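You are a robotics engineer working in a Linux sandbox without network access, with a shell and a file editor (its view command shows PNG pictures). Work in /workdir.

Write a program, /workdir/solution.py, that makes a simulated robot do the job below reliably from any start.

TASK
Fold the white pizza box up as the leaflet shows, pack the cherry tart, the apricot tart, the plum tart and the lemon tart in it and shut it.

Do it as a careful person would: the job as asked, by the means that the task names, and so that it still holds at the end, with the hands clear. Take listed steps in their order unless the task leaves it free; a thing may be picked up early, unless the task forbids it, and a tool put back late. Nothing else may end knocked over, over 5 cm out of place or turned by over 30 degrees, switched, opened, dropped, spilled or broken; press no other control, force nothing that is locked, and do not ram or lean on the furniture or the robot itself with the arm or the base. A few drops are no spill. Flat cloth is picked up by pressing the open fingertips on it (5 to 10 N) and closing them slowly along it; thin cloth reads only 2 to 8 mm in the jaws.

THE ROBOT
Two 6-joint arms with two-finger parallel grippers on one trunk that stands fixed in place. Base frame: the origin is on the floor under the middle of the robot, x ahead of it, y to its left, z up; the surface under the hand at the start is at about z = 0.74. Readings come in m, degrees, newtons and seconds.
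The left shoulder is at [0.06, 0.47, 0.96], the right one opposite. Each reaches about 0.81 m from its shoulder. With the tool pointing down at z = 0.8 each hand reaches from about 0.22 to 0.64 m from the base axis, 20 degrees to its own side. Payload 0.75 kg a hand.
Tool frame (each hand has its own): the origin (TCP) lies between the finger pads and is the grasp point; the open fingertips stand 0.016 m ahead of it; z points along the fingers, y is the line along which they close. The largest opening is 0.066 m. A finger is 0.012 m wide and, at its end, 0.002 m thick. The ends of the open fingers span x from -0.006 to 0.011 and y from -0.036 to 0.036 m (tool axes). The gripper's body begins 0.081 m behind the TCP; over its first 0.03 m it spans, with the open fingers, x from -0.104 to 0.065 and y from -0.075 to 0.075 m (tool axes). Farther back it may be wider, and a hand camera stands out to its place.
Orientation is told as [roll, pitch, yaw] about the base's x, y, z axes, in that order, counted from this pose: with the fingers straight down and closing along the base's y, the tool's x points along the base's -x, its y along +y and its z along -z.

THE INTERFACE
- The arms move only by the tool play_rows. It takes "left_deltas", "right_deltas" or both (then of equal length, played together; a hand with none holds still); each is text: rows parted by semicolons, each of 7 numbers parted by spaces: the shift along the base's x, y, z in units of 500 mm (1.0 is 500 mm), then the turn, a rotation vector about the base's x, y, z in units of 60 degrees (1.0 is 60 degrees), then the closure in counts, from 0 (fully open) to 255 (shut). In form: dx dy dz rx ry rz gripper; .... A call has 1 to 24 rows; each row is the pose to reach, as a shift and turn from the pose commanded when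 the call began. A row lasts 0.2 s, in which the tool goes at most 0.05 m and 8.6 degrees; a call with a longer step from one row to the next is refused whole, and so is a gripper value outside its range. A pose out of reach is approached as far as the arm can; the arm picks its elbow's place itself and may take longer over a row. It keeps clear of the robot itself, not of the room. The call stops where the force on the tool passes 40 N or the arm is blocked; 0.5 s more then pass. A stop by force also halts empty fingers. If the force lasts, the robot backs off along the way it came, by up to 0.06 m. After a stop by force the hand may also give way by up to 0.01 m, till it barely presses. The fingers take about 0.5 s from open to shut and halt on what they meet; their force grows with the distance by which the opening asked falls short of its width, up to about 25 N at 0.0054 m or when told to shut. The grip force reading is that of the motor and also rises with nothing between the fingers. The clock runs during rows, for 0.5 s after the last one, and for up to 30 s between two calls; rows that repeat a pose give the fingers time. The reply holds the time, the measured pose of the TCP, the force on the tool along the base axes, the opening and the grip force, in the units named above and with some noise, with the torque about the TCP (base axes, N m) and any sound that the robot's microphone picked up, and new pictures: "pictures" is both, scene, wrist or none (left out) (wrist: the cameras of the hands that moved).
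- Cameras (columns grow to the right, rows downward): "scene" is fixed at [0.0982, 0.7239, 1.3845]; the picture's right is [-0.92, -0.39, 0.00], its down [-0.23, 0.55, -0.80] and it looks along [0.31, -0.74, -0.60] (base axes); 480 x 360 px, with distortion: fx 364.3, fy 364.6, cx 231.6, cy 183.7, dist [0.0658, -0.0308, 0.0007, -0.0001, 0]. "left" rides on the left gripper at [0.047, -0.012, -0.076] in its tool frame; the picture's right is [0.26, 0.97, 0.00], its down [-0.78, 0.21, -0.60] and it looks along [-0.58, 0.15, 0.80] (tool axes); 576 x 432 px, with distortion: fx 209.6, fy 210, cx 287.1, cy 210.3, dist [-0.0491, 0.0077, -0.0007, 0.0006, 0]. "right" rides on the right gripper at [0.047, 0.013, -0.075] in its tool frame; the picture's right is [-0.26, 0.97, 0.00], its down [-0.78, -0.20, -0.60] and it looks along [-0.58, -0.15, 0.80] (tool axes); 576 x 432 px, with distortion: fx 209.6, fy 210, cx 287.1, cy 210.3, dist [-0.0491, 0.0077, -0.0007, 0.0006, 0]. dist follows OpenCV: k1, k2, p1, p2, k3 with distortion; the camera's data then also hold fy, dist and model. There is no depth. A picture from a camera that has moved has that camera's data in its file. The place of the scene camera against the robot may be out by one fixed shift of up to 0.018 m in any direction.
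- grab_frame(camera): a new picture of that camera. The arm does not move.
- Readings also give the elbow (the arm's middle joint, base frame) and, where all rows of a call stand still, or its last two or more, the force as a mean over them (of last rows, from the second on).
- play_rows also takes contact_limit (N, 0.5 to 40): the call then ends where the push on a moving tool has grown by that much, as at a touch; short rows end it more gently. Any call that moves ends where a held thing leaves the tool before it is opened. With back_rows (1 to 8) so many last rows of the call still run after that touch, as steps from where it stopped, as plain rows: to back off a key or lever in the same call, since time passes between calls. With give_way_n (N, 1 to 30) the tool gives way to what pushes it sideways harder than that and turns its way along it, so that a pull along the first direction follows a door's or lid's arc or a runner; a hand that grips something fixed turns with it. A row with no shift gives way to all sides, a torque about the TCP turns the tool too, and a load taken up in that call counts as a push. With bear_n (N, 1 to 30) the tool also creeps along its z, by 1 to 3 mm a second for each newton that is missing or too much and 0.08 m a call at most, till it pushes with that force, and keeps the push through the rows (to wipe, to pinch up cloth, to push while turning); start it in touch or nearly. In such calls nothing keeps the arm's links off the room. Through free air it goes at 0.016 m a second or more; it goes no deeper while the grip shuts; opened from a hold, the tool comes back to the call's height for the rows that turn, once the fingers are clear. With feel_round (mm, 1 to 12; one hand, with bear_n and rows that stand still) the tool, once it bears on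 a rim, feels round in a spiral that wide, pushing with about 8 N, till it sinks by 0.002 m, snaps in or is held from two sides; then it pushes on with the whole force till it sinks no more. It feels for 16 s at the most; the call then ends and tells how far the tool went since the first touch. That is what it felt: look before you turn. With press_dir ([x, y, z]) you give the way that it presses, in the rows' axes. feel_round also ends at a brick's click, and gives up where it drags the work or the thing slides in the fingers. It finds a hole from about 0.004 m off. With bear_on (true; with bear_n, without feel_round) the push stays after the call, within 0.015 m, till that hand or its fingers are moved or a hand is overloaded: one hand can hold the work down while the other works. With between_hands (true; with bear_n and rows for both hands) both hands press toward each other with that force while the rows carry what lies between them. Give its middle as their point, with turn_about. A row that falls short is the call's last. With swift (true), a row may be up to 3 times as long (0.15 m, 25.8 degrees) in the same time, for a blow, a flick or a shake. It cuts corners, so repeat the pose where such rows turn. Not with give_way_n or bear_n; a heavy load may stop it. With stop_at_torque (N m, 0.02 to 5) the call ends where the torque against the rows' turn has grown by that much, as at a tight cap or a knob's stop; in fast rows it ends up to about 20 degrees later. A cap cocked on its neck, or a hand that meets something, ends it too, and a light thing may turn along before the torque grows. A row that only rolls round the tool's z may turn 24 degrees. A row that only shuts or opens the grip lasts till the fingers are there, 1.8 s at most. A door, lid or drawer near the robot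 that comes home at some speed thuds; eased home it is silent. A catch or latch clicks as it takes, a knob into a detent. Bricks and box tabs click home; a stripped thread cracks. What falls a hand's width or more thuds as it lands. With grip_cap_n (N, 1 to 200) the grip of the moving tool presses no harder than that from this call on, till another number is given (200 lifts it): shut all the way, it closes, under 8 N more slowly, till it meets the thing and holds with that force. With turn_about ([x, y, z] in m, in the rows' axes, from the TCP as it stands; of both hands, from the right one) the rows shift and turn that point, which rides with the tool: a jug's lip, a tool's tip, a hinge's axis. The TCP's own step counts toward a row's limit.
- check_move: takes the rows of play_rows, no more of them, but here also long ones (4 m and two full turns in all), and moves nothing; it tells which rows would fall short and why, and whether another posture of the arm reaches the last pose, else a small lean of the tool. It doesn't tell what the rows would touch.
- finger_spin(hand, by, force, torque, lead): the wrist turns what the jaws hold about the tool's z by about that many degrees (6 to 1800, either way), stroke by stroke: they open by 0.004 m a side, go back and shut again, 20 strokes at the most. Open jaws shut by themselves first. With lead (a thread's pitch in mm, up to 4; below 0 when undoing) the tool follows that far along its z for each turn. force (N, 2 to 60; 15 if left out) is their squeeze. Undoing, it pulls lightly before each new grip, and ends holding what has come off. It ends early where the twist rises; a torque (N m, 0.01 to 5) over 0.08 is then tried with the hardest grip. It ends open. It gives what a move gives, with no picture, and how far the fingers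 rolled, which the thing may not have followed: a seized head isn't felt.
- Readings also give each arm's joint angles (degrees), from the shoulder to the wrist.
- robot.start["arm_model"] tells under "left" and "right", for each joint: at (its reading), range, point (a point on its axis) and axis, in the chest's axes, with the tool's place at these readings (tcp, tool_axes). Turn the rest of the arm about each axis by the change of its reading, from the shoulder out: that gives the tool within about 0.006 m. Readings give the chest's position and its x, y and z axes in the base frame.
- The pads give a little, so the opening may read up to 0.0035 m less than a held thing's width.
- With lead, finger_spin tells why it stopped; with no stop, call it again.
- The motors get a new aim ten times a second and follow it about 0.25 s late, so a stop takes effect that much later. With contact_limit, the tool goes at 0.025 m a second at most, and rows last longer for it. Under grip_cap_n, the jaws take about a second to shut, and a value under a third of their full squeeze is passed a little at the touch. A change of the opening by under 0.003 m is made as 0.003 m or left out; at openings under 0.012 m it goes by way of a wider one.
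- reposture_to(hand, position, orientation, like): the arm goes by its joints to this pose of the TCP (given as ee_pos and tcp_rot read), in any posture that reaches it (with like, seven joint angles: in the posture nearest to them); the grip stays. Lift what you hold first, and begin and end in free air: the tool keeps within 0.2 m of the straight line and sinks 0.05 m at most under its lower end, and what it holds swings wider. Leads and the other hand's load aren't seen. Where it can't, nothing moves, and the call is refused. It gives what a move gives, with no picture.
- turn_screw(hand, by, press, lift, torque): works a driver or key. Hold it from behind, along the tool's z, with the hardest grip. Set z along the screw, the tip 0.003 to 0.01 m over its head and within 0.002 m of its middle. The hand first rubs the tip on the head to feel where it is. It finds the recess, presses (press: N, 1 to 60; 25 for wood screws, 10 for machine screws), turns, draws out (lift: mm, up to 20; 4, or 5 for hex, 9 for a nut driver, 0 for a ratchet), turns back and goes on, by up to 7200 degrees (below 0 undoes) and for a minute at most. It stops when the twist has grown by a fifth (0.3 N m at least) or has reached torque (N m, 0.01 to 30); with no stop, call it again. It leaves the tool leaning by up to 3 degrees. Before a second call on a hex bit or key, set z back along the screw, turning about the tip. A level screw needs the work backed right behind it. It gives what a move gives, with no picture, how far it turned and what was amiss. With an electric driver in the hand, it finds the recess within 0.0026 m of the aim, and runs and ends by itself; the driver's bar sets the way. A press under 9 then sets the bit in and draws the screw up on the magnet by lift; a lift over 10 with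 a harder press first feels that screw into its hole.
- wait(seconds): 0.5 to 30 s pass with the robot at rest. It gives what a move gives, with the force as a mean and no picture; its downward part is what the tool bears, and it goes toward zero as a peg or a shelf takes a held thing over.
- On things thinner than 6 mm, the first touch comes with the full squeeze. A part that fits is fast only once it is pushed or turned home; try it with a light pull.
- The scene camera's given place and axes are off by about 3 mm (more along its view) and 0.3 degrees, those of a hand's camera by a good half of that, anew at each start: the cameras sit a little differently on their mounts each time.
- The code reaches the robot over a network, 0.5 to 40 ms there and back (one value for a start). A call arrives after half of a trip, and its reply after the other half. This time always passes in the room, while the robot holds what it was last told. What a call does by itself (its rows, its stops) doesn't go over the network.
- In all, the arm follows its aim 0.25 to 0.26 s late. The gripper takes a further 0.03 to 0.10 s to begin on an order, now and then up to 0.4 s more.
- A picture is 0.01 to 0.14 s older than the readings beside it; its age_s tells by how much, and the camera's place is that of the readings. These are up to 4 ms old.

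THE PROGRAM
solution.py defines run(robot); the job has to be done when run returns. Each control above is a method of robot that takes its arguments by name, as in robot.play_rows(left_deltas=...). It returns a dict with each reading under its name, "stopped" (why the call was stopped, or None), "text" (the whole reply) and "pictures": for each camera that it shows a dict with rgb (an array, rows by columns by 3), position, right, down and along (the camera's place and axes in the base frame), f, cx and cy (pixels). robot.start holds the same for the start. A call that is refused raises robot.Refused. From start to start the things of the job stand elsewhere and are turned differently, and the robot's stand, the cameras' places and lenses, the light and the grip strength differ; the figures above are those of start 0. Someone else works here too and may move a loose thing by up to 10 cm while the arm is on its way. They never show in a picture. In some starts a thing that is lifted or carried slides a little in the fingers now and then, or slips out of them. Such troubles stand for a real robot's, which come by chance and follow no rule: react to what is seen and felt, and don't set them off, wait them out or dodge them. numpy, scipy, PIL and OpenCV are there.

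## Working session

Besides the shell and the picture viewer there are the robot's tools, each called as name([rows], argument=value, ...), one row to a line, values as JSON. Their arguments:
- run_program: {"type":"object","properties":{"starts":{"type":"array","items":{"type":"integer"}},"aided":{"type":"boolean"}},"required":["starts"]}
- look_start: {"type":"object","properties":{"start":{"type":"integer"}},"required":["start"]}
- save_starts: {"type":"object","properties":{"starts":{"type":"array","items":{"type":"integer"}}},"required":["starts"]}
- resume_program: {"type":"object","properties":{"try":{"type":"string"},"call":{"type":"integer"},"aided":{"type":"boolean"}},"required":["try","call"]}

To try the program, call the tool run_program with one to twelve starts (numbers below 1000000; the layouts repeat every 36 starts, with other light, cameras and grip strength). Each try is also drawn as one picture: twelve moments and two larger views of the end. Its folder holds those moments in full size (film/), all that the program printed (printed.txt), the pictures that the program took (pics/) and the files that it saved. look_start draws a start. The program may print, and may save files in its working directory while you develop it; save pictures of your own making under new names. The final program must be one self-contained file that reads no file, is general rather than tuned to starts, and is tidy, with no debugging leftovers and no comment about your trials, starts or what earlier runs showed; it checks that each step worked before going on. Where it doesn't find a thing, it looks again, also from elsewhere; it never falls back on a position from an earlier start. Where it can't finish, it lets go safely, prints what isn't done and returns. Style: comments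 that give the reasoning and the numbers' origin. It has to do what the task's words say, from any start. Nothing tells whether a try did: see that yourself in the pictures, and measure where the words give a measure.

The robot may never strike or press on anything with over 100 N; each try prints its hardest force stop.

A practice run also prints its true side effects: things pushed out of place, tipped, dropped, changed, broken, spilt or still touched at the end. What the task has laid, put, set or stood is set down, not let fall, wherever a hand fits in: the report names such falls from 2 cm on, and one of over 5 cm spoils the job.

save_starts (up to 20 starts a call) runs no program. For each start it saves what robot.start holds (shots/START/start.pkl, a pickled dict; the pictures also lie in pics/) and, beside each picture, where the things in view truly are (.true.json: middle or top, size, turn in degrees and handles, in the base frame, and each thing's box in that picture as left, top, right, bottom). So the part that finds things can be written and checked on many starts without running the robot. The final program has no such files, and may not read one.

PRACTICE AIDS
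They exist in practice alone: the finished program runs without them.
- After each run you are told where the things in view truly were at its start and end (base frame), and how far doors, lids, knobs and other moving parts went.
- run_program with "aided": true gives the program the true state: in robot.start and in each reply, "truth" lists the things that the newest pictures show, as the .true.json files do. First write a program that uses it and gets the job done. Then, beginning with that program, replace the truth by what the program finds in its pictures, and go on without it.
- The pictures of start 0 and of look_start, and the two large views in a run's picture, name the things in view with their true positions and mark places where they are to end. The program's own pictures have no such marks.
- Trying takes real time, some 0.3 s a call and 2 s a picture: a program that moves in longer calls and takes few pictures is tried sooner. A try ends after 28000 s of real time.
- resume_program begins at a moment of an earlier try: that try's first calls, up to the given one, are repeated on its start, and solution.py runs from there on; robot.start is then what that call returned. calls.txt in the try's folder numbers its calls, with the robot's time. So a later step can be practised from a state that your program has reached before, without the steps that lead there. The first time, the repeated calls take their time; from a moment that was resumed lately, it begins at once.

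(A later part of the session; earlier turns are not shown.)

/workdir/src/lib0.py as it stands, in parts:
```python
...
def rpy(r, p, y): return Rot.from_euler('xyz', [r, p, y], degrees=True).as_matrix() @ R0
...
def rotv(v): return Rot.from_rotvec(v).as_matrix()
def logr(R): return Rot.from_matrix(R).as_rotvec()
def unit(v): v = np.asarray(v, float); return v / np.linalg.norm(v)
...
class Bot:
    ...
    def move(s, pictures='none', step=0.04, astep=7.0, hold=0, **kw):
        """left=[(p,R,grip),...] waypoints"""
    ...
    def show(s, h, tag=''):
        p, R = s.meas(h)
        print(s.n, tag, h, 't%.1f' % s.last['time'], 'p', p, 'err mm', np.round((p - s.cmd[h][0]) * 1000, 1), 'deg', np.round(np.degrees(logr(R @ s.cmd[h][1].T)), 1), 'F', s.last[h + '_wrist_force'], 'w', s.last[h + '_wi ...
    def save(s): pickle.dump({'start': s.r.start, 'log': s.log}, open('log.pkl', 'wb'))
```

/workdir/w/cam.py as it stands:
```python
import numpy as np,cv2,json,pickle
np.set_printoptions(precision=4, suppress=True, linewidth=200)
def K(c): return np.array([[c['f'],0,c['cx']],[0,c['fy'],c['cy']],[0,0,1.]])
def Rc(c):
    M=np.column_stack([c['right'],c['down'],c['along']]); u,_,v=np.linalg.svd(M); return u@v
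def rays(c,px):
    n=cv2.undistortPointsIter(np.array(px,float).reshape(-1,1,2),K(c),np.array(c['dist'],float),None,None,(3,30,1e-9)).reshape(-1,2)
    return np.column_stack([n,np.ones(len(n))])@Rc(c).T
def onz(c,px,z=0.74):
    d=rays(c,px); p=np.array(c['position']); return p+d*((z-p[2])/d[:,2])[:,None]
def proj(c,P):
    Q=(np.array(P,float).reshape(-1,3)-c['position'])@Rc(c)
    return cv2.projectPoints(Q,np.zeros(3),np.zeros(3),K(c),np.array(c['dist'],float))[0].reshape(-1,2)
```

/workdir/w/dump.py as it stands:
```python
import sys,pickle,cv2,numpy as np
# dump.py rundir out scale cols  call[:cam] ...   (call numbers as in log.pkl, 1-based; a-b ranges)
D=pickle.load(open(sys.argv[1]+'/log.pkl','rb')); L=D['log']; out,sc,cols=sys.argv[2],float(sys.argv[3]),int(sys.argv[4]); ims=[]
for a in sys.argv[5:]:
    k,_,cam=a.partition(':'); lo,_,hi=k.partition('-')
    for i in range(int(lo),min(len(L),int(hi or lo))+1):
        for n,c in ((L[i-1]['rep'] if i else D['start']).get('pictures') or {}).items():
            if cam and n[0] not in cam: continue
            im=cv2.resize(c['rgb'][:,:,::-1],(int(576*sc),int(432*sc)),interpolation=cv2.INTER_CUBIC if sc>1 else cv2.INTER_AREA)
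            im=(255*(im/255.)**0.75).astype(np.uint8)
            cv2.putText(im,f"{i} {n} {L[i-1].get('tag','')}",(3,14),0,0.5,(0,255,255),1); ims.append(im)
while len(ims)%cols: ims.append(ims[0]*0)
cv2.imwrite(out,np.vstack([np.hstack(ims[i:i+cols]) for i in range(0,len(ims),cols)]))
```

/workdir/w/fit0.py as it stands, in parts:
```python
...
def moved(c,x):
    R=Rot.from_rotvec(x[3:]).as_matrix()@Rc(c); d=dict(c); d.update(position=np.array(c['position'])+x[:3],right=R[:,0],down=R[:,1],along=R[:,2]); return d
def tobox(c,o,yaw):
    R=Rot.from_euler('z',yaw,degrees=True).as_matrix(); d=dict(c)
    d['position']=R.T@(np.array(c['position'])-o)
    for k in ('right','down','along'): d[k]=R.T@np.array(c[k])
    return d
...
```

```bash
cd /workdir && cat > w/fit1.py <<'E'
import sys; sys.path.insert(0,'w'); sys.path.insert(0,'src')
from cam import *
from lib0 import rpy
from fit0 import moved,tobox
from scipy.optimize import least_squares
from scipy.ndimage import map_coordinates, gaussian_filter1d
from scipy.spatial.transform import Rotation as Rot
half=np.array([(0,-199),(33,-199),(34,-202),(67,-202),(68,-199),(87,-199),(88.5,-145),(91.5,-145),(94,-145),(94,-153),(130,-153),(138,-132),(138,-93.2),(139.5,-93.2),(139.5,93.2),(138,93.2),(138,127),(129,147),(94,147),(88,149),(100,152),(113,165),(127,193),(127,304),(88,320),(88,327.4),(83,327.4),(73,367),(0,367)],float)
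creases=[((-80,y),(80,y)) for y in (-96.6,96.6,144.6,327.4)]+[((s*91.5,-85),(s*91.5,85)) for s in (1,-1)]+[((s*86.9,155),(s*86.9,315)) for s in (1,-1)]
def samples():
    P=[];N=[];I=[]
    for i,(a,b) in enumerate(zip(half[:-1],half[1:])):
        l=np.linalg.norm(b-a); t=(b-a)/l
        if l<17: continue
        for s in np.arange(4,l-3,4):
            for m in (1,-1): P.append((a+t*s)*[m,1]); N.append([m*t[1],-t[0]]); I.append(i)
    for i,(a,b) in enumerate(creases):
        a=np.array(a);b=np.array(b); l=np.linalg.norm(b-a); t=(b-a)/l
        for s in np.arange(0,l,6): P.append(a+t*s); N.append([t[1],-t[0]]); I.append(100+i)
    return np.array(P),np.array(N),np.array(I)
def fmask(rep,h):
    c=rep['pictures'][h]; m=np.zeros(c['rgb'].shape[:2],np.uint8)
    if h=='scene': return m
    p=np.array(rep[h+'_ee_pos']); R=rpy(*rep[h+'_tcp_rot']); w=rep[h+'_width']/2*1000
    for s in (1,-1):
        Q=np.array([(x,s*(w+y),z) for xs,ys,z in [((-2,11),(-1,3),20),((-12,26),(0,22),-34),((-18,33),(2,27),-47),((-20,28),(3,27),-66)] for x in xs for y in ys])/1000
        q=(Q@R.T+p-c['position'])@Rc(c); uv=q[:,:2]/np.maximum(q[:,2:],0.004); r=np.linalg.norm(uv,axis=1,keepdims=True); rr=np.minimum(r,1.8)**2
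        uv=uv*(1+c['dist'][0]*rr+c['dist'][1]*rr**2)*c['f']+[c['cx'],c['cy']]
        cv2.fillConvexPoly(m,cv2.convexHull(uv.astype(np.int32)),1)
    m[350:]=1
    return cv2.dilate(m,np.ones((9,9)))
def fit(c,mask,x=None,rngs=(30,25,20,12,8,5,3,3),prior=(0.01,0.06)):
    P,N,I=samples(); g=cv2.GaussianBlur(c['rgb'].mean(2).astype(np.float32),(0,0),0.8); x0=np.zeros(6) if x is None else x; x=x0
    H,W=g.shape; cr=I>=100
    for rng in rngs:
        d=moved(c,x)
        P3=np.column_stack([P/1000,np.zeros(len(P))]); N3=np.column_stack([N,np.zeros(len(P))])
        P3[:,2]=np.where((((d['position']-P3)*N3).sum(1)>0)&~cr,-0.0028,0)
        uv=proj(d,P3); T=proj(d,P3+0.001*np.cross([0,0,1],N3))-uv; n=np.column_stack([T[:,1],-T[:,0]]); n/=np.linalg.norm(n,axis=1)[:,None]
        sc=((proj(d,P3+0.001*N3)-uv)*n).sum(1); n*=np.sign(sc)[:,None]; sc=abs(sc)
        Q=(P3-d['position'])@Rc(d)
        ok=(Q[:,2]>0.03)&(np.hypot(Q[:,0],Q[:,1])<2.2*Q[:,2])&(uv[:,0]>4)&(uv[:,0]<W-4)&(uv[:,1]>4)&(uv[:,1]<H-4)
        s=np.arange(-rng-6,rng+6.1,0.25); co=[uv[:,1:]+n[:,1:]*s,uv[:,:1]+n[:,:1]*s]; pr=map_coordinates(g,co,order=1,mode='nearest')
        mk=map_coordinates(mask,co,order=0,mode='nearest')[:,24:-24]
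        gr=-gaussian_filter1d(pr,2,axis=1,order=1)[:,24:-24]*4*(mk==0); k=gr.argmax(1); good=gr.max(1)>12
        t=np.column_stack([n[:,1],-n[:,0]])
        pr=sum(map_coordinates(g,[co[0]+t[:,1:]*j,co[1]+t[:,:1]*j],order=1,mode='nearest') for j in (-4,-2,0,2,4))/5
        rd=gaussian_filter1d(pr,7,axis=1,order=2,truncate=5)[:,24:-24]*49*(mk==0)
        k=np.where(cr,rd.argmax(1),k); good=np.where(cr,(rd.max(1)>1.2)&(rd.max(1)<10)&(rng<=8),good)
        ok&=good&(k>0)&(k<gr.shape[1]-1); tgt=uv+n*s[24:-24][k][:,None]; wt=np.where(cr,0.5,1)[ok]
        r=least_squares(lambda x:np.r_[wt*((proj(moved(c,x),P3[ok])-tgt[ok])*n[ok]).sum(1),(x-x0)[:3]/prior[0]*max(1,rng/2),(x-x0)[3:]/prior[1]*max(1,rng/2)],x,loss='cauchy',f_scale=max(0.5,rng/5),x_scale=0.01); x=r.x
    res=-r.fun[:-6]/wt
    return x,I[ok],res,res/sc[ok],np.sqrt(np.diag(np.linalg.inv(r.jac.T@r.jac)))
if __name__=='__main__':
    out=[]; RI=[];RR=[]
    for s in (0,14,18):
        D=pickle.load(open(f'runs/005_start{s}/log.pkl','rb')); T={t['name']:t for t in D['start']['truth']}; b=T['white pizza box']; o=np.array(b['centre']); o[2]=0.7428
        for k,e in enumerate(D['log']):
            for h,c in (e['rep'].get('pictures') or {}).items():
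                if e['rep'][h+'_ee_pos'][2]<0.81: continue
                cb=tobox(c,o,b['yaw']); x,I,res,mm,sd=fit(cb,fmask(e['rep'],h)); n=(abs(res)<0.7).sum()
                good=n>110 and n>0.7*len(res)
                print(s,k+1,h,(x[:3]*1000).round(1),np.degrees(x[3:]).round(1),n,len(res),(sd[:3]*1000).round(1),good)
                if good: RI+=list(I); RR+=list(mm); Rz=Rot.from_euler('z',b['yaw'],degrees=True).as_matrix(); out.append((s,k,h,np.r_[Rz@x[:3],Rz@x[3:]],sd))
    pickle.dump(out,open('w/cal.pkl','wb')); RI=np.array(RI);RR=np.array(RR)
    for i in sorted(set(RI)): print(i,half[i:i+2].tolist() if i<100 else creases[i-100],(RI==i).sum(),np.median(RR[RI==i]).round(2))
E
python3 w/fit1.py > w/o.txt; grep -c True w/o.txt; grep True w/o.txt | head -24; tail -24 w/o.txt
```

```text
84
0 2 left [ 9.8  1.9 -6.5] [3.3 2.8 4.3] 260 281 [1.3 1.2 0.7] True
0 3 left [10.4 -6.   6. ] [0.8 4.8 5.2] 333 368 [1.4 0.6 0.6] True
0 4 left [12.  -2.7  4.8] [1.3 2.9 5.4] 298 307 [1.6 0.7 0.4] True
0 5 left [13.7  0.8  2.8] [0.1 2.6 5.9] 229 252 [1.5 0.9 0.9] True
0 6 left [12.7 -5.5  5.9] [2.  4.6 4.6] 326 362 [2.  0.8 0.9] True
0 7 left [11.  -1.3  3.1] [-0.2  4.9  5.6] 245 278 [1.8 0.7 0.7] True
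0 8 left [11.4  0.3  3.4] [0.1 2.4 5.9] 295 334 [2. 1. 1.] True
0 9 left [14.   0.6  2.9] [0.3 4.2 6. ] 232 248 [1.8 0.6 0.7] True
0 10 left [14.1 -1.8  4. ] [1.  2.1 4.7] 271 296 [1.7 0.7 0.3] True
0 11 left [16.9  0.9  4. ] [-0.8  2.9  6.4] 219 235 [1.7 2.1 0.9] True
0 12 left [15.7  0.9  3.5] [-0.8  3.9  6.5] 197 216 [1.7 0.6 0.8] True
0 13 left [12.4 -0.5  3.7] [0.5 2.4 5.1] 217 250 [2.  0.6 0.3] True
0 14 left [11.1 -6.2  5.7] [0.5 5.  4.9] 353 389 [1.6 0.7 0.7] True
0 15 left [10.3 -4.2  4.8] [1.3 3.8 5.3] 248 283 [1.2 0.5 0.5] True
0 16 left [14.   0.9  4.1] [0.5 2.3 6.7] 127 149 [0.8 1.  0.8] True
0 22 right [-4.7  3.9  8.7] [ 2.7 -0.6 -1.1] 254 310 [0.3 1.1 1.5] True
0 23 right [-1.5  1.   5.8] [ 1.9 -1.8 -1.9] 263 341 [0.4 0.9 0.7] True
0 24 right [ 1.7  2.9 22.6] [ 5.1 -3.4  0.3] 175 188 [2.1 0.8 0.4] True
0 25 right [ 0.6 -1.1  6.6] [ 0.5 -1.3 -2.6] 245 280 [0.6 0.9 0.8] True
0 26 right [-1.  -3.6  1.6] [ 1.3 -2.4 -2.4] 370 412 [0.6 0.3 0.9] True
0 27 right [ 1.6 -1.4  5.6] [ 1.3 -1.7 -2.2] 228 276 [0.6 0.7 0.8] True
0 28 right [-0.4  0.2  7.7] [ 2.3 -1.8 -1.4] 256 302 [1.2 0.9 0.8] True
0 29 right [-4.4  5.1  5. ] [ 2.8 -1.3 -1.2] 222 298 [0.4 1.7 0.6] True
0 30 right [ 0.3 -1.6  6.7] [ 0.5 -1.5 -2.5] 264 299 [1.2 0.6 1.1] True
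2 [[34.0, -202.0], [67.0, -202.0]] 460 -0.07
4 [[68.0, -199.0], [87.0, -199.0]] 162 -0.21
5 [[87.0, -199.0], [88.5, -145.0]] 770 0.0
9 [[94.0, -153.0], [130.0, -153.0]] 482 0.98
10 [[130.0, -153.0], [138.0, -132.0]] 236 -0.55
11 [[138.0, -132.0], [138.0, -93.2]] 542 -0.16
13 [[139.5, -93.2], [139.5, 93.2]] 4171 0.01
15 [[138.0, 93.2], [138.0, 127.0]] 735 -0.04
16 [[138.0, 127.0], [129.0, 147.0]] 432 -0.36
17 [[129.0, 147.0], [94.0, 147.0]] 794 0.25
20 [[100.0, 152.0], [113.0, 165.0]] 319 -1.69
21 [[113.0, 165.0], [127.0, 193.0]] 704 -0.61
22 [[127.0, 193.0], [127.0, 304.0]] 2177 0.05
23 [[127.0, 304.0], [88.0, 320.0]] 645 0.38
26 [[83.0, 327.4], [73.0, 367.0]] 653 -1.1
27 [[73.0, 367.0], [0.0, 367.0]] 1182 -0.0
100 ((-80, -96.6), (80, -96.6)) 859 0.65
101 ((-80, 96.6), (80, 96.6)) 1897 0.35
102 ((-80, 144.6), (80, 144.6)) 1778 0.35
103 ((-80, 327.4), (80, 327.4)) 1004 0.46
104 ((91.5, -85), (91.5, 85)) 1755 -0.7
105 ((-91.5, -85), (-91.5, 85)) 1620 -0.51
106 ((86.9, 155), (86.9, 315)) 1512 -0.51
107 ((-86.9, 155), (-86.9, 315)) 1157 -0.45
```

```bash
cd /workdir && cat > w/err.py <<'E'
import sys; sys.path.insert(0,'w'); sys.path.insert(0,'src')
from cam import *
from lib0 import *
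J=[0,1,3,4,5,6]
def fk(m,q):
    R=np.eye(3); t=np.zeros(3); ax=[];pt=[]
    for j in J:
        a=unit(m['axis'][j]); p=np.array(m['point'][j]); ax.append(R@a); pt.append(R@p+t)
        Rj=rotv(a*np.radians(q[j]-m['at'][j])); t=t+R@(p-Rj@p); R=R@Rj
    z=np.array([0,0,0.96]); return R@m['tcp']+t+z,R@np.array(m['tool_axes']).T,np.array(ax),np.array(pt)+z
out=pickle.load(open('w/cal.pkl','rb'))
for s in (0,14,18):
    D=pickle.load(open(f'runs/005_start{s}/log.pkl','rb'))
    for h in ('left','right'):
        m=D['start']['arm_model'][h]; E=[];fe=[]
        print(s,h)
        for s2,k,h2,x,sd in out:
            if (s2,h2)!=(s,h): continue
            r=D['log'][k]['rep']; q=r[h+'_joint angles']; p,R,ax,pt=fk(m,q); fe.append(np.r_[(p-r[h+'_ee_pos'])*1000,np.degrees(logr(R@rpy(*r[h+'_tcp_rot']).T))])
            c=np.array(r['pictures'][h]['position']); Jm=np.vstack([np.cross(ax,c-pt).T,ax.T]); dq=np.degrees(np.linalg.solve(Jm,x)); E.append(dq)
            tip=x[:3]+np.cross(x[3:],p+R[:,2]*0.016-c)
            g=[np.cross(p-R[:,2]*0.1-pt[j],[0,0,-1])@ax[j] for j in range(6)]
            if s!=18: print('  ',dq.round(1),'tip',(tip*1000).round(0),'q',np.array(q)[J].round(0),'g',np.round(g,2)[1:5])
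        print('   mean',np.mean(E,0).round(2),'sd',np.std(E,0).round(2),'fk err',np.abs(fe).max(0).round(2))
E
python3 w/err.py
```

```text
0 left
   [ -1.8   8.2 -13.9   3.    9.3   4.6] tip [ 2. 10. -8.] q [ 42.  61.  17.   8. 117.  -2.] g [ 0.56  0.27 -0.01 -0.03]
   [-2.4  2.  -2.2  1.6  2.8  3.9] tip [10.  1.  4.] q [ 17.  -7. 134.  41.  52. -18.] g [ 0.27  0.25 -0.04 -0.01]
   [-2.4  1.1 -2.3  2.9  2.8  2.7] tip [8. 6. 3.] q [52. 34. 65.  3. 85. 18.] g [ 0.51  0.29 -0.   -0.01]
   [-2.8 -0.9  0.6  2.7  0.7  2. ] tip [ 6. 13. -1.] q [ 71.   5. 104. -21.  69.  88.] g [0.37 0.29 0.03 0.  ]
   [-2.   1.9 -2.6  1.8  3.1  4.5] tip [10.  2.  4.] q [ 24.  14. 103.  39.  69.   3.] g [ 0.4   0.27 -0.05 -0.02]
   [-4.1  0.7 -0.7  5.9  1.5 -1.3] tip [ 7.  9. -2.] q [ 43. -17. 134.   1.  35.  39.] g [ 0.28  0.31 -0.    0.05]
   [-3.  -0.6  0.2  2.6  0.9  1.9] tip [ 6. 11.  1.] q [ 67.   4. 104. -16.  73.  52.] g [ 0.37  0.28  0.02 -0.  ]
   [-3.8 -0.3 -0.   5.1  1.  -0.5] tip [ 7. 12. -2.] q [ 55. -11. 130. -13.  38.  82.] g [0.3  0.3  0.01 0.04]
   [-2.1  1.6 -3.3  2.4  3.1  2.7] tip [7. 8. 2.] q [ 53.  46.  37.  -2. 106.  54.] g [ 0.54  0.28  0.   -0.02]
   [-3.7 -0.7 -0.1  3.6  0.4  0.7] tip [ 7. 15. -0.] q [ 62.   5. 118. -33.  57. 102.] g [ 0.34  0.26  0.04 -0.01]
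   [-4.7 -0.6 -0.2  5.9 -0.5 -2. ] tip [10. 16. -1.] q [ 57.  -6. 136. -40.  33.  88.] g [0.29 0.26 0.03 0.01]
   [-2.   0.2 -0.8  2.4  1.7  2.7] tip [5. 8. 2.] q [53. 36. 61. -5. 85. 68.] g [ 0.52  0.29  0.01 -0.  ]
   [-2.2  2.4 -2.1  1.8  2.4  3.7] tip [10.  1.  4.] q [ 11. -12. 135.  42.  58. -17.] g [ 0.26  0.26 -0.05 -0.01]
   [-1.9  1.2 -1.6  1.7  2.3  4. ] tip [7. 2. 4.] q [ 19.  12. 116.  34.  63.   7.] g [ 0.35  0.23 -0.04 -0.02]
   [-2.9 -0.7  0.5  3.1  1.1  1.5] tip [ 5. 12.  2.] q [ 58.  19. 115.  -8.  44.  79.] g [0.38 0.22 0.01 0.  ]
   mean [-2.78  1.05 -1.91  3.1   2.17  2.08] sd [0.86 2.2  3.42 1.39 2.17 1.99] fk err [0.7  0.82 0.69 0.1  0.09 0.09]
0 right
   [ 0.6 -1.6  1.3 -1.5 -1.5  4.1] tip [-6.  2.  9.] q [ 61.  16. 119. -28.   9.  84.] g [0.41 0.27 0.01 0.05]
   [-0.2 -1.7  1.7  2.9 -2.2 -1.2] tip [1. 2. 9.] q [ 44.  20. 104.  34.  43. -22.] g [ 0.43  0.28 -0.03  0.01]
   [-0.4 -5.7  6.4  2.8 -6.2 -0.4] tip [ 1. 13. 26.] q [57. 61. 23.  0. 94. 14.] g [ 0.59  0.3  -0.    0.  ]
   [ 0.  -1.5  1.4  3.1 -1.9 -1.3] tip [ 4. -2.  8.] q [ 42.  25. 112.  70.  28. -13.] g [ 0.43  0.25 -0.03 -0.01]
   [-1.1 -1.3  2.   2.4 -1.8 -2.2] tip [ 6. -2.  5.] q [ 20.  35.  92.  52.  80. -60.] g [ 0.44  0.22 -0.06 -0.05]
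   [-0.5 -1.3  1.3  3.1 -1.6 -1.8] tip [6. 0. 9.] q [ 39.  28. 102.  56.  44. -48.] g [ 0.46  0.26 -0.04 -0.01]
   [-0.4 -1.6  1.7  2.7 -2.1 -1.2] tip [ 1.  4. 10.] q [41. 31. 84. 30. 57. 23.] g [ 0.49  0.29 -0.04  0.01]
   [ 0.4 -1.6  1.5  1.6 -2.3  0.8] tip [-5.  5.  8.] q [ 59.  14. 109.  -2.  37.   8.] g [0.42 0.29 0.   0.03]
   [-0.3 -1.6  1.4  2.3 -1.9 -0.8] tip [ 5. -2.  9.] q [ 30.  21. 106.  64.  46.  -9.] g [ 0.44  0.27 -0.05 -0.02]
   [-0.8 -1.4  1.9  2.6 -2.  -1.6] tip [3. 4. 7.] q [ 34.  49.  58.  32.  88. -42.] g [ 0.53  0.26 -0.05 -0.03]
   [-1.2 -1.4  2.5  2.1 -1.9 -2.4] tip [ 4. -3.  4.] q [ 16.  45.  70.  47.  90. -49.] g [ 0.5   0.24 -0.07 -0.04]
   [-0.3 -1.7  1.5  2.5 -2.  -0.9] tip [-2.  4.  9.] q [ 48.  22.  86.  11.  62. -17.] g [ 0.47  0.3  -0.02  0.02]
   [-0.7 -1.7  1.9  2.7 -2.1 -1.5] tip [1. 2. 9.] q [36. 24. 86. 33. 68. -4.] g [ 0.47  0.29 -0.05 -0.  ]
   mean [-0.38 -1.86  2.03  2.27 -2.28 -0.8 ] sd [0.49 1.12 1.32 1.16 1.16 1.62] fk err [0.58 0.37 0.7  0.05 0.11 0.1 ]
14 left
   [-1.1  4.5 -9.9  3.1  4.2  3.7] tip [ 5. -4.  6.] q [ 47.  59.  19.   9. 114.   9.] g [ 0.56  0.27 -0.01 -0.02]
   [-1.2 -0.2 -0.2  2.1  0.1  2.8] tip [ 5. -1.  5.] q [ 27. -13. 137.  40.  47.  -2.] g [ 0.26  0.27 -0.04  0.  ]
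   [-0.8 -0.1 -0.1  2.3 -0.3  2.8] tip [-0. -2.  1.] q [58. 35. 62.  2. 85. 30.] g [ 0.51  0.29 -0.   -0.  ]
   [-0.2 -0.   0.1  1.7 -0.1  3.8] tip [-5. -0. -2.] q [ 78.   9.  97. -23.  75. 100.] g [ 0.39  0.29  0.04 -0.  ]
   [-0.8 -0.1  0.2  2.3 -0.5  2.8] tip [ 4. -2.  4.] q [ 31.  10. 106.  40.  65.  14.] g [ 0.39  0.28 -0.05 -0.01]
   [-1.5 -0.2 -0.   3.2 -0.5  1.5] tip [2. 1. 1.] q [ 55. -18. 133. -11.  36.  65.] g [0.29 0.32 0.01 0.05]
   [-0.3 -0.5  0.5  1.8 -0.5  3.5] tip [-5.  0. -1.] q [ 74.   7.  98. -17.  77.  65.] g [ 0.38  0.29  0.03 -0.01]
   [-0.9 -0.3 -0.2  2.4  0.   2.7] tip [-1.  1.  1.] q [ 66.  -9. 126. -21.  43. 103.] g [0.32 0.3  0.02 0.03]
   [-0.5  0.1 -0.2  1.9 -0.3  3.3] tip [-0. -2. -0.] q [ 58.  53.  21.  -3. 114.  65.] g [ 0.55  0.27  0.01 -0.01]
   [-0.6  0.1 -0.7  2.5  0.6  2.7] tip [-3.  1. -1.] q [ 70.   8. 114. -34.  63. 114.] g [ 0.36  0.26  0.04 -0.01]
   [-0.  -0.3  0.   1.8  0.4  3.8] tip [-3.  2. -1.] q [ 68.  -5. 133. -43.  40. 105.] g [0.3  0.26 0.03 0.  ]
   [-0.8 -0.1 -0.   2.2 -0.3  3. ] tip [-0. -1. -0.] q [58. 38. 54. -6. 90. 80.] g [ 0.53  0.3   0.01 -0.  ]
   [-1.3 -0.2 -0.   2.2  0.1  2.5] tip [ 5. -1.  5.] q [ 22. -19. 138.  42.  53.   0.] g [ 0.24  0.28 -0.05 -0.  ]
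   [-1.2  0.3 -0.3  2.4  0.1  2.6] tip [ 6. -2.  3.] q [ 26.   7. 119.  35.  59.  20.] g [ 0.34  0.25 -0.04 -0.02]
   mean [-0.81  0.2  -0.76  2.28  0.21  2.96] sd [0.43 1.2  2.54 0.43 1.16 0.61] fk err [0.56 0.45 0.6  0.11 0.09 0.09]
14 right
   [  3.3  -1.1   0.7 -17.4  -4.   19.4] tip [-4.  6.  6.] q [ 50.  -1. 142.  50.   4.  -4.] g [ 0.3   0.25 -0.    0.03]
   [ 1.5 -1.4  1.3 -1.6 -3.   2.1] tip [-1.  1.  1.] q [ 30.   6. 124.  38.  45. -39.] g [ 0.34  0.25 -0.03 -0.  ]
   [ 1.1 -0.6  0.8 -0.9 -2.5  1.5] tip [-2. 10.  1.] q [56. 46. 49. -8. 91. 14.] g [ 0.55  0.29  0.01 -0.01]
   [ 1.6 -1.   1.  -1.5 -3.2  2.1] tip [-1.  3.  0.] q [ 35.  19. 112.  45.  42.   4.] g [ 0.4   0.25 -0.03 -0.  ]
   [ 0.5 -0.6  1.2 -1.3 -2.6  0.7] tip [ 0. -2. -6.] q [ 15.  27.  96.  39.  79. -59.] g [ 0.41  0.22 -0.05 -0.04]
   [ 1.5 -1.1  1.7 -0.9 -3.7  1. ] tip [-1.  3. -1.] q [ 36.  19. 107.  37.  46. -35.] g [ 0.42  0.26 -0.03  0.  ]
   [ 1.1 -0.9  1.2 -1.1 -3.   1.5] tip [ 1.  5. -1.] q [36. 29. 84. 22. 72. 23.] g [ 0.47  0.27 -0.03 -0.01]
   [ 1.7 -0.7  0.  -0.9 -1.6  1.6] tip [-5. 12.  6.] q [ 58.   7. 115. -14.  47.  16.] g [0.37 0.28 0.02 0.02]
   [ 1.  -0.8  0.7 -1.6 -2.5  1.8] tip [ 1.  1. -2.] q [ 22.  19. 103.  45.  61.   0.] g [ 0.42  0.26 -0.05 -0.02]
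   [ 1.  -1.   1.9 -1.1 -3.5  1. ] tip [ 0.  4. -4.] q [ 32.  38.  73.  19.  83. -45.] g [ 0.49  0.26 -0.03 -0.03]
   [ 1.  -2.5  5.  -1.3 -5.   0.9] tip [-2.  6. -3.] q [ 41.  56.  36.  11. 100.  -7.] g [ 0.56  0.28 -0.02 -0.02]
   [ 0.5 -1.7  3.2 -1.5 -3.9  0.1] tip [-1. -1. -7.] q [ 13.  41.  71.  33.  91. -45.] g [ 0.49  0.24 -0.05 -0.04]
   [ 1.1 -0.6  0.5 -1.  -2.2  1.3] tip [0. 8. 3.] q [48. 17. 91. -4. 67. -7.] g [0.44 0.3  0.01 0.01]
   [ 1.1 -1.2  1.7 -1.3 -3.3  1.3] tip [ 0.  4. -1.] q [34. 22. 84. 20. 80.  3.] g [ 0.45  0.28 -0.03 -0.01]
   mean [ 1.28 -1.09  1.5  -2.38 -3.14  2.6 ] sd [0.66 0.5  1.22 4.18 0.83 4.69] fk err [0.52 0.41 0.66 0.09 0.12 0.1 ]
18 left
   mean [-1.91  1.58 -3.44  3.71  3.59  2.53] sd [0.22 3.97 7.89 0.4  3.98 0.65] fk err [0.4  0.38 0.48 0.09 0.09 0.13]
18 right
   mean [ 0.63  0.11 -0.   -0.58 -1.59 -6.06] sd [0.21 0.86 1.93 0.82 1.   1.02] fk err [0.62 0.5  0.74 0.11 0.09 0.09]
```

```bash
cd /workdir && cat > w/err2.py <<'E'
import sys; sys.path.insert(0,'w'); sys.path.insert(0,'src')
from cam import *
from lib0 import *
exec(open('w/err.py').read().split("out=pickle")[0])
out=pickle.load(open('w/cal.pkl','rb'))
def sk(v): return np.array([[0,-v[2],v[1]],[v[2],0,-v[0]],[-v[1],v[0],0]])
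for s in (0,14,18):
    D=pickle.load(open(f'runs/005_start{s}/log.pkl','rb'))
    for h in ('left','right'):
        m=D['start']['arm_model'][h]; A=[];B=[];Tp=[];Q=[];Sg=[]
        for s2,k,h2,x,sd in out:
            if (s2,h2)!=(s,h) or (s,k)==(0,23): continue
            r=D['log'][k]['rep']; q=r[h+'_joint angles']; p,R,ax,pt=fk(m,q)
            c=np.array(r['pictures'][h]['position']); Jm=np.vstack([np.cross(ax,c-pt).T,ax.T])
            base=np.block([[np.eye(3),-sk(c-pt[0])],[np.zeros((3,3)),np.eye(3)]]); hand=np.block([[R,np.zeros((3,3))],[np.zeros((3,3)),R]])
            g=np.array([np.cross(p-R[:,2]*0.1-pt[j],[0,0,-1])@ax[j] for j in range(6)])
            A.append(np.hstack([Jm,base,hand,Jm*g])); B.append(x); Tp.append(np.hstack([np.eye(3),-sk(p+R[:,2]*.016-c)])); Q.append(Jm)
        A=np.array(A);B=np.array(B)
        d=np.radians(1); pr=np.r_[[2*d]*6,[.003]*3,[.5*d]*3,[.002]*3,[.3*d]*3,[0,2*d,3*d,10*d,10*d,0]]; w=1/np.r_[[.001]*3,[.25*d]*3]
        AA=(A*w[:,None]).reshape(-1,A.shape[2])*pr; z=np.linalg.solve(AA.T@AA+np.eye(len(pr)),AA.T@(B*w).ravel())*pr
        res=B-A@z; tip=np.einsum('nij,nj->ni',Tp,res)
        print(s,h,'q',np.degrees(z[:6]).round(1),'base',(z[6:9]*1e3).round(1),np.degrees(z[9:12]).round(1),'hand',(z[12:15]*1e3).round(1),np.degrees(z[15:18]).round(1),'c',np.degrees(z[19:23]).round(1))
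        print('     res',(res[:,:3].std(0)*1e3).round(1),np.degrees(res[:,3:].std(0)).round(2),'tip',(tip.std(0)*1e3).round(1),(abs(tip).max(0)*1e3).round(1))
E
python3 w/err2.py
```

```text
0 left q [-0.4 -1.   0.3  2.1  1.2  4.5] base [9.3 4.4 5.2] [0.1 0.8 0. ] hand [-2.5  2.7  2. ] [ 0.1  0.1 -0.1] c [ 1.4 -0.1 -0.1 -0. ]
     res [1.3 0.9 2.2] [0.28 0.41 0.14] tip [1.6 1.3 2.3] [4.9 4.  7.1]
0 right q [-0.5 -0.3 -0.4  2.4 -1.5 -0.9] base [-5.6 -0.9 -0.1] [ 0.5  0.1 -0. ] hand [ 2.7  0.6 -3.7] [ 0.1 -0.2 -0. ] c [ 1.2 -0.5  7.2 -1.2]
     res [0.7 1.  0.6] [0.12 0.14 0.09] tip [0.6 0.9 0.5] [1.1 1.9 1.1]
14 left q [-0.6  0.7 -0.2  2.3 -0.4  3. ] base [ 1.7 -0.6 -0. ] [-0.6 -0.4  0. ] hand [ 0.1  0.5 -2.1] [ 0.1 -0.3 -0.1] c [-0.   0.8  6.3 -1.1]
     res [1.5 0.7 1.2] [0.22 0.18 0.13] tip [1.3 0.8 1.2] [2.9 2.1 3.4]
14 right q [ 0.3 -0.  -0.6 -1.5 -2.6  0.7] base [-8.8  3.   2.7] [0.  0.6 0. ] hand [ 2.6  0.9 -1.9] [ 0.1 -0.1  0. ] c [ 0.8  0.3  2.6 -0.7]
     res [1.3 0.6 0.6] [0.09 0.23 0.13] tip [1.  0.6 0.4] [1.8 1.2 0.9]
18 left q [-1.4  0.5 -0.3  4.   1.7  2.5] base [ 4.9 -0.5  0.4] [ 0.  -0.5  0.1] hand [ 0.6  1.6 -3. ] [-0.   0.  -0.1] c [ 0.2 -0.1  0.7 -2.2]
     res [0.9 0.7 0.6] [0.1  0.18 0.09] tip [0.6 0.5 0.4] [1.4 0.9 0.7]
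18 right q [ 0.1  2.3  0.3 -0.6 -1.3 -6.3] base [-4.3  1.7  1.1] [0.4 0.4 0. ] hand [-1.6  0.6  1.8] [ 0.1 -0.3 -0.2] c [-4.2 -1.6 10.2  2.3]
     res [1.5 1.1 1.7] [0.35 0.45 0.18] tip [1.6 1.5 1.9] [3.9 4.7 4.2]
```

```bash
cd /workdir
cat > w/lag.py <<'E'
import sys; sys.path.insert(0,'w'); sys.path.insert(0,'src')
from cam import *
from lib0 import *
exec(open('w/err.py').read().split("out=pickle")[0])
import matplotlib; matplotlib.use('Agg'); import matplotlib.pyplot as plt
def ik(m,q,p,R):
    q=np.array(q,float)
    for i in range(30):
        p1,R1,ax,pt=fk(m,q); e=np.r_[p-p1,logr(R@R1.T)]; Jm=np.vstack([np.cross(ax,p1-pt).T,ax.T]); q[J]+=np.degrees(np.linalg.solve(Jm.T@Jm+1e-7*np.eye(6),Jm.T@e))
    return q
fig,axs=plt.subplots(2,6,figsize=(18,6))
for s in (0,14,18):
    D=pickle.load(open(f'runs/005_start{s}/log.pkl','rb'))
    for r_,h in enumerate(('left','right')):
        m=D['start']['arm_model'][h]; prev=None; X=[];Y=[];G=[]
        for e in D['log']:
            r=e['rep']; p,R=e['cmd'][h]
            if prev is not None and np.linalg.norm(p-prev[0])>0.01:
                q=ik(m,r[h+'_joint angles'],np.array(r[h+'_ee_pos']),rpy(*r[h+'_tcp_rot'])); qc=ik(m,q,p,R); qb=ik(m,qc,p+(prev[0]-p)*.15,rotv(logr(prev[1]@R.T)*.15)@R)
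                X.append((qc-qb)[J]); Y.append((q-qc)[J])
            prev=(p,R)
        X=np.array(X);Y=np.array(Y)
        for j in range(6): axs[r_,j].plot(np.clip(X[:,j],-4,4),Y[:,j],'.'); axs[r_,j].grid(True); axs[r_,j].set_ylim(-2,2)
plt.tight_layout(); plt.savefig('w/b.png',dpi=80)
E
python3 w/lag.py
```

```text
Traceback (most recent call last):
  File "/workdir/w/lag.py", line 5, in <module>
    import matplotlib; matplotlib.use('Agg'); import matplotlib.pyplot as plt
    ^^^^^^^^^^^^^^^^^
ModuleNotFoundError: No module named 'matplotlib'
```

View /workdir/w/b.png

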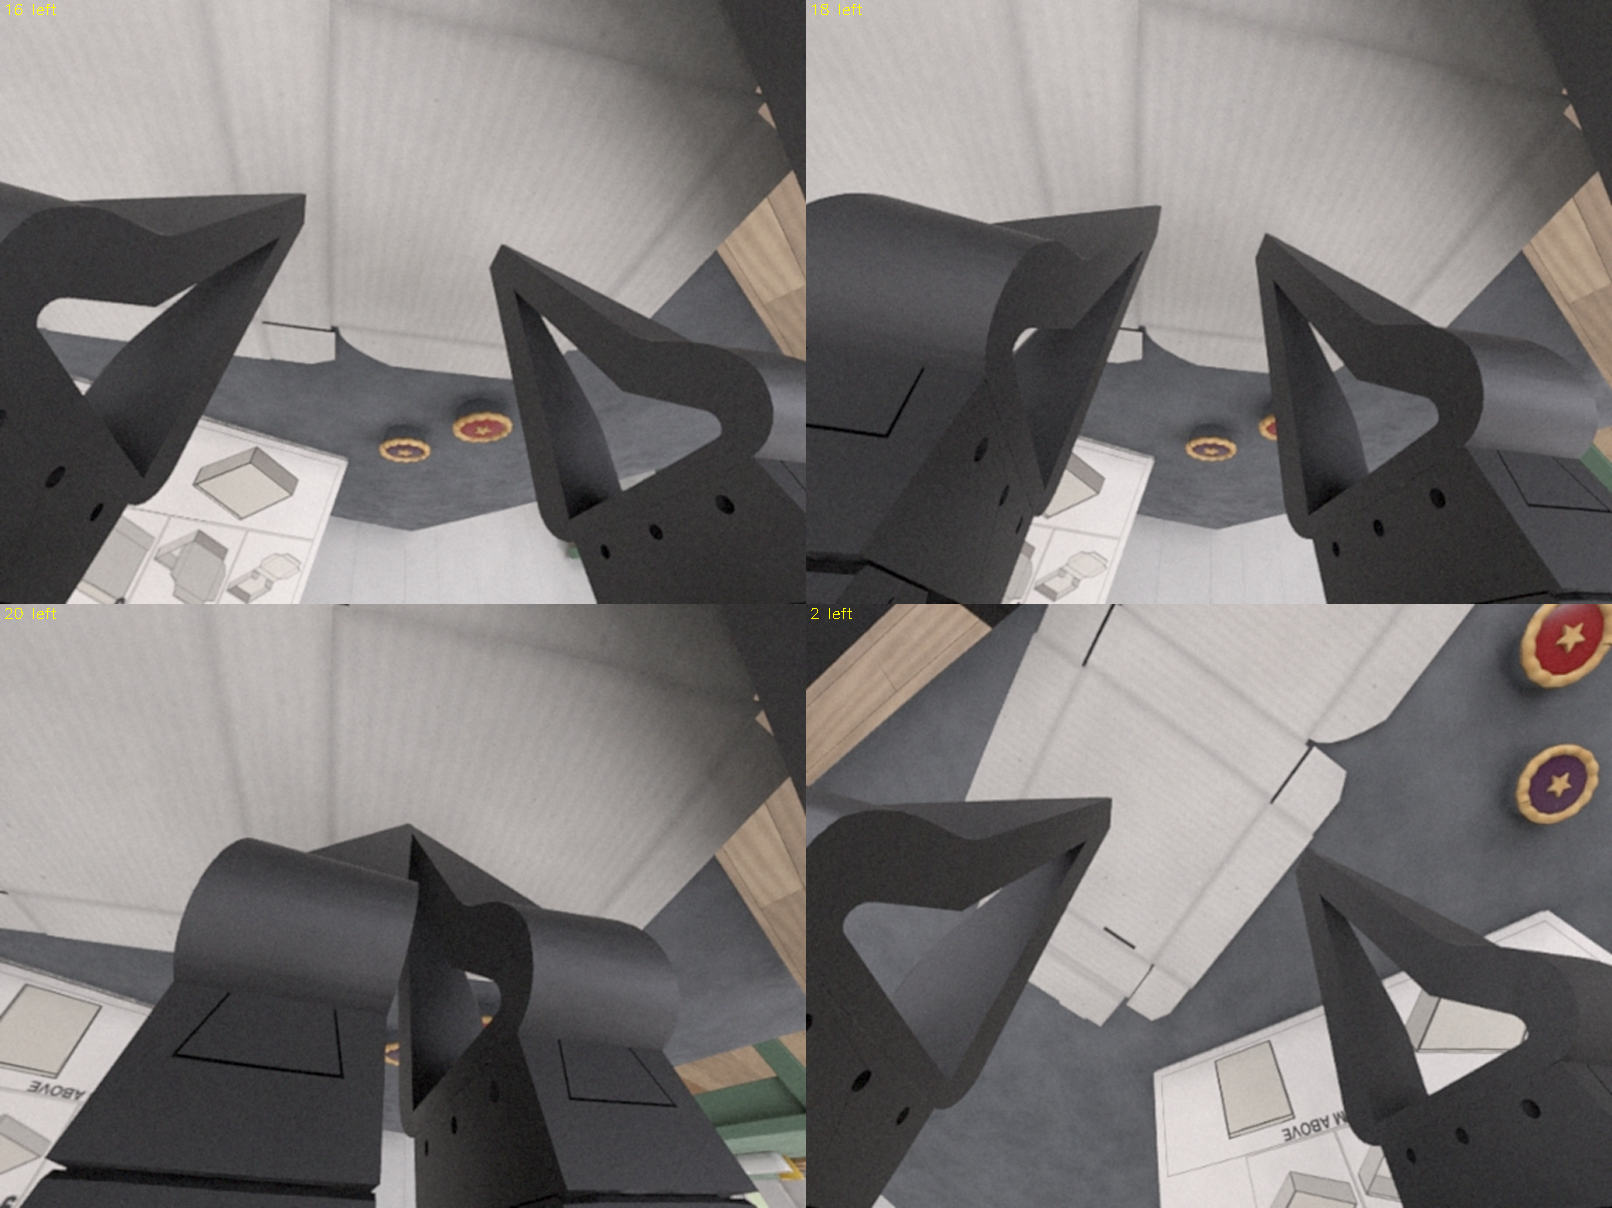

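```bash
cd /workdir && sed -i '/matplotlib/d;/^fig,axs/d;/^plt\./d' w/lag.py && python3 - <<'E'
s=open('w/lag.py').read()
s=s.replace("        for j in range(6): axs[r_,j].plot(np.clip(X[:,j],-4,4),Y[:,j],'.'); axs[r_,j].grid(True); axs[r_,j].set_ylim(-2,2)\n","        print(s,h,' | '.join('+%.2f(%.2f) -%.2f(%.2f)'.replace('+','').replace(' -',' / ')%(Y[X[:,j]>.3,j].mean(),Y[X[:,j]>.3,j].std(),Y[X[:,j]<-.3,j].mean(),Y[X[:,j]<-.3,j].std()) for j in range(6)))\n")
open('w/lag.py','w').write(s)
E
python3 w/lag.py
```

```text
0 left -61.52(138.93) / 230.06(674.88) | -531.59(1014.64) / 682.03(3007.63) | -1476.18(5927.79) / 874.78(1894.47) | -910.16(2278.33) / 34.39(625.71) | -5.58(7.86) / -60.03(1843.27) | -1270.61(2359.08) / 120.99(877.14)
0 right -5.17(3.12) / -692.75(2054.24) | -11.61(8.48) / -274.71(794.96) | 825.17(1795.60) / -68.80(264.14) | 2772.79(6327.36) / 9.40(8.68) | 160.09(436.74) / -7.71(7.08) | -65.56(125.22) / -2668.92(6488.60)
14 left 7885.94(17713.19) / -16.08(19.37) | -142.86(145.11) / -8.75(231.51) | -78.62(579.17) / 266.93(287.74) | 320.40(739.13) / -2951.49(7880.72) | -216.06(258.73) / 2773.38(7797.38) | -301.22(831.52) / 7390.71(19381.97)
14 right -0.63(0.28) / -0.52(0.17) | -1.89(0.64) / 0.11(0.27) | 0.15(0.34) / 1.38(1.64) | -13.18(24.30) / -0.09(0.49) | 0.80(1.04) / 1.35(0.36) | -0.25(0.62) / 9.07(20.93)
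18 left -158.83(417.37) / -37.83(83.63) | -260.23(364.70) / 27.25(128.06) | -254.98(598.33) / 442.13(950.59) | -2.20(2.70) / 339.83(901.77) | 13.21(463.12) / 47.58(139.55) | -163.82(464.24) / -825.07(2200.15)
18 right -84.18(336.77) / -10.16(10.73) | -12.43(10.78) / 1241.19(3485.84) | -2550.23(7144.71) / 97.15(172.30) | 25.09(15.18) / -429.45(1929.78) | -36.43(581.59) / 1599.90(3768.57) | -182.05(311.32) / 620.60(1703.03)
```

```bash
cd /workdir && python3 - <<'E'
s=open('w/lag.py').read()
s=s.replace("        X=np.array(X);Y=np.array(Y)\n","        X=np.array(X);Y=np.array(Y); ok=(abs(Y).max(1)<4)&(abs(X).max(1)<40); X=X[ok];Y=Y[ok]\n        if s==18: print(np.hstack([X,Y]).round(1))\n")
open('w/lag.py','w').write(s)
E
python3 w/lag.py 2>/dev/null
```

```text
0 left nan(nan) / nan(nan) | nan(nan) / nan(nan) | nan(nan) / nan(nan) | nan(nan) / nan(nan) | nan(nan) / nan(nan) | nan(nan) / nan(nan)
0 right -0.07(0.00) / -0.17(0.00) | -0.87(0.13) / nan(nan) | nan(nan) / 0.77(0.11) | nan(nan) / 0.17(0.92) | 0.51(0.00) / 0.34(0.00) | 0.73(0.00) / -0.40(0.00)
14 left nan(nan) / nan(nan) | nan(nan) / nan(nan) | nan(nan) / nan(nan) | nan(nan) / nan(nan) | nan(nan) / nan(nan) | nan(nan) / nan(nan)
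14 right -0.63(0.23) / -0.52(0.17) | -1.62(0.37) / 0.11(0.27) | 0.15(0.34) / 1.10(1.37) | -1.03(0.38) / -0.11(0.51) | 1.03(0.77) / 1.37(0.40) | -0.26(0.66) / 0.53(0.59)
[]
18 left nan(nan) / nan(nan) | nan(nan) / nan(nan) | nan(nan) / nan(nan) | nan(nan) / nan(nan) | nan(nan) / nan(nan) | nan(nan) / nan(nan)
[[  4.3   9.9  -7.9 -19.6  -5.6  22.1  -0.2  -1.3   1.5  -0.4  -0.1   0.5]
 [ -1.9   1.2  -3.3   0.    6.1  -6.1  -0.2  -0.9   1.    1.2   0.3  -0.7]]
18 right -0.17(0.00) / -0.23(0.00) | -1.09(0.19) / nan(nan) | nan(nan) / 1.27(0.24) | nan(nan) / -0.40(0.00) | 0.27(0.00) / -0.15(0.00) | 0.52(0.00) / -0.71(0.00)
```

```bash
cd /workdir && python3 - <<'E'
import sys; sys.path.insert(0,'src')
from lib0 import *
for s in (14,18):
  D=pickle.load(open(f'runs/005_start{s}/log.pkl','rb'))
  for e in D['log'][:9]:
    r=e['rep']; h='left'; p,R=e['cmd'][h]
    print(((np.array(r[h+'_ee_pos'])-p)*1000).round(1),np.degrees(logr(rpy(*r[h+'_tcp_rot'])@R.T)).round(1),r[h+'_joint angles'],[l for l in r['text'].split('\n') if not l.startswith(('left_','right_','chest','time','left joints'))])
E
```

```text
[ 0.7 -1.6  6.4] [-0.7  0.7 -0.1] [12.4, -23.8, 0.0, 123.9, 0.9, 80.6, 12.1] ["right joints allow a turn about the tool's z of: [160.0, -180.0]"]
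[-65.7 192.3  41.3] [-0.1 -7.3 22.5] [46.7, 58.8, 0.0, 19.3, 9.2, 114.4, 8.9] ['left hand out of reach, approached as far as the arm can: row 10 (row 10: the arm is stretched; short by 0.006 m and 1.0 degrees)']
[-69.1 190.7  41.1] [-0.2  5.4 22.4] [27.2, -12.7, 0.0, 137.3, 40.1, 47.2, -1.5] []
[-67.1 192.8  39.4] [-2.9 -7.2 21.6] [57.7, 35.0, 0.0, 61.9, 2.3, 85.4, 29.7] []
[-66.  189.1  34.1] [-4.3 -9.2 20.1] [77.5, 9.3, 0.0, 97.2, -22.7, 74.7, 100.2] []
[-70.  192.   41.6] [ 5.6  4.9 22. ] [31.0, 10.3, 0.0, 105.6, 40.1, 64.6, 14.1] []
[-66.4 192.4  39.2] [-7.8 -0.1 21.4] [55.0, -17.6, 0.0, 132.9, -10.9, 36.4, 64.7] []
[-68.  194.   41.1] [ -7.6 -10.   19.1] [73.6, 7.3, 0.0, 98.4, -17.0, 76.8, 64.6] []
[-68.  190.1  38.5] [-4.1 -1.8 21.8] [65.9, -9.1, 0.0, 125.6, -20.6, 43.3, 102.6] []
[-0.2 -0.1  1.7] [-0.2  0.4  0. ] [12.6, -24.1, 0.0, 125.0, 0.3, 79.4, 12.4] ["right joints allow a turn about the tool's z of: [160.0, -180.0]"]
[-32.1  69.6  16.3] [ 0.1 -3.3 11.2] [41.8, 63.6, 0.0, 15.3, 7.6, 118.7, -7.7] ['left hand out of reach, approached as far as the arm can: row 11 (row 11: the arm is stretched; short by 0.038 m and 6.0 degrees)']
[-35.7  67.1  16. ] [-0.1  3.1 10.9] [15.2, -4.1, 0.0, 134.2, 40.8, 53.4, -25.9] []
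[-33.5  69.1  16.5] [-1.5 -3.1 10.7] [51.6, 35.7, 0.0, 65.2, 3.5, 85.7, 12.5] []
[-31.5  65.4  10.8] [-1.6 -4.4  9.5] [69.0, 5.3, 0.0, 106.2, -19.0, 66.8, 81.6] []
[-37.1  68.5  17.9] [ 2.8  2.3 11. ] [23.1, 16.3, 0.0, 102.4, 39.7, 70.9, -4.7] []
[-33.8  68.1  14.8] [-3.4  0.4 10.6] [40.7, -15.3, 0.0, 135.0, 5.3, 34.6, 28.0] []
[-34.9  69.8  18.1] [-3.7 -4.9  9.1] [65.6, 5.4, 0.0, 105.1, -14.5, 72.5, 46.1] []
[-34.6  66.9  13.7] [-1.3 -0.8 10.5] [52.9, -10.0, 0.0, 131.1, -8.4, 36.2, 71.1] []
```

```bash
cd /workdir
cat > src/e1.py <<'E'
import sys
def run(robot):
    sys.stdout=open('out.txt','w',buffering=1)
    b = Bot(robot); h='left'; R=rpy(0,0,0); p=np.array([0.40,0.10,0.86])
    b.move(left=[(p,R,200)],right=[(np.array([0.28,-0.42,1.0]),R,0)],hold=1)
    for d in [(0,0,-30)]+[(0,0,3)]*6+[(0,0,-3)]*6+[(30,0,0)]+[(-3,0,0)]*5+[(0,30,0)]+[(0,-3,0)]*5+[(0,0,0)]:
        p=p+np.array(d)/1000; b.move(left=[(p,R,200)]); b.show(h,str(d))
    p[2]=0.775
    for i in range(12):
        b.move(left=[(p,R,255)],hold=2); b.show(h,'z%.3f'%p[2]); p=p-[0,0,.004]
    p[2]=0.79;b.move(left=[(p,R,255)]); 
    r=b.move(left=[(p-[0,0,.05],R,255)],contact_limit=5); b.show(h,'contact'); print(r['text'][:300])
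    r=b.move(left=[(b.cmd[h][0]+[0,0,.02],R,255)]); b.show(h,'up')
    r=b.move(left=[(b.cmd[h][0],R,255)],hold=10,bear_n=10,bear_on=True); b.show(h,'bear'); print(r['text'][:300])
    r=b.move(left=[(b.cmd[h][0]+[0,0,.04],R,255)]); b.show(h,'up')
    b.save()
E
cat src/lib0.py src/e1.py > solution.py
```

```text
(no output)
```

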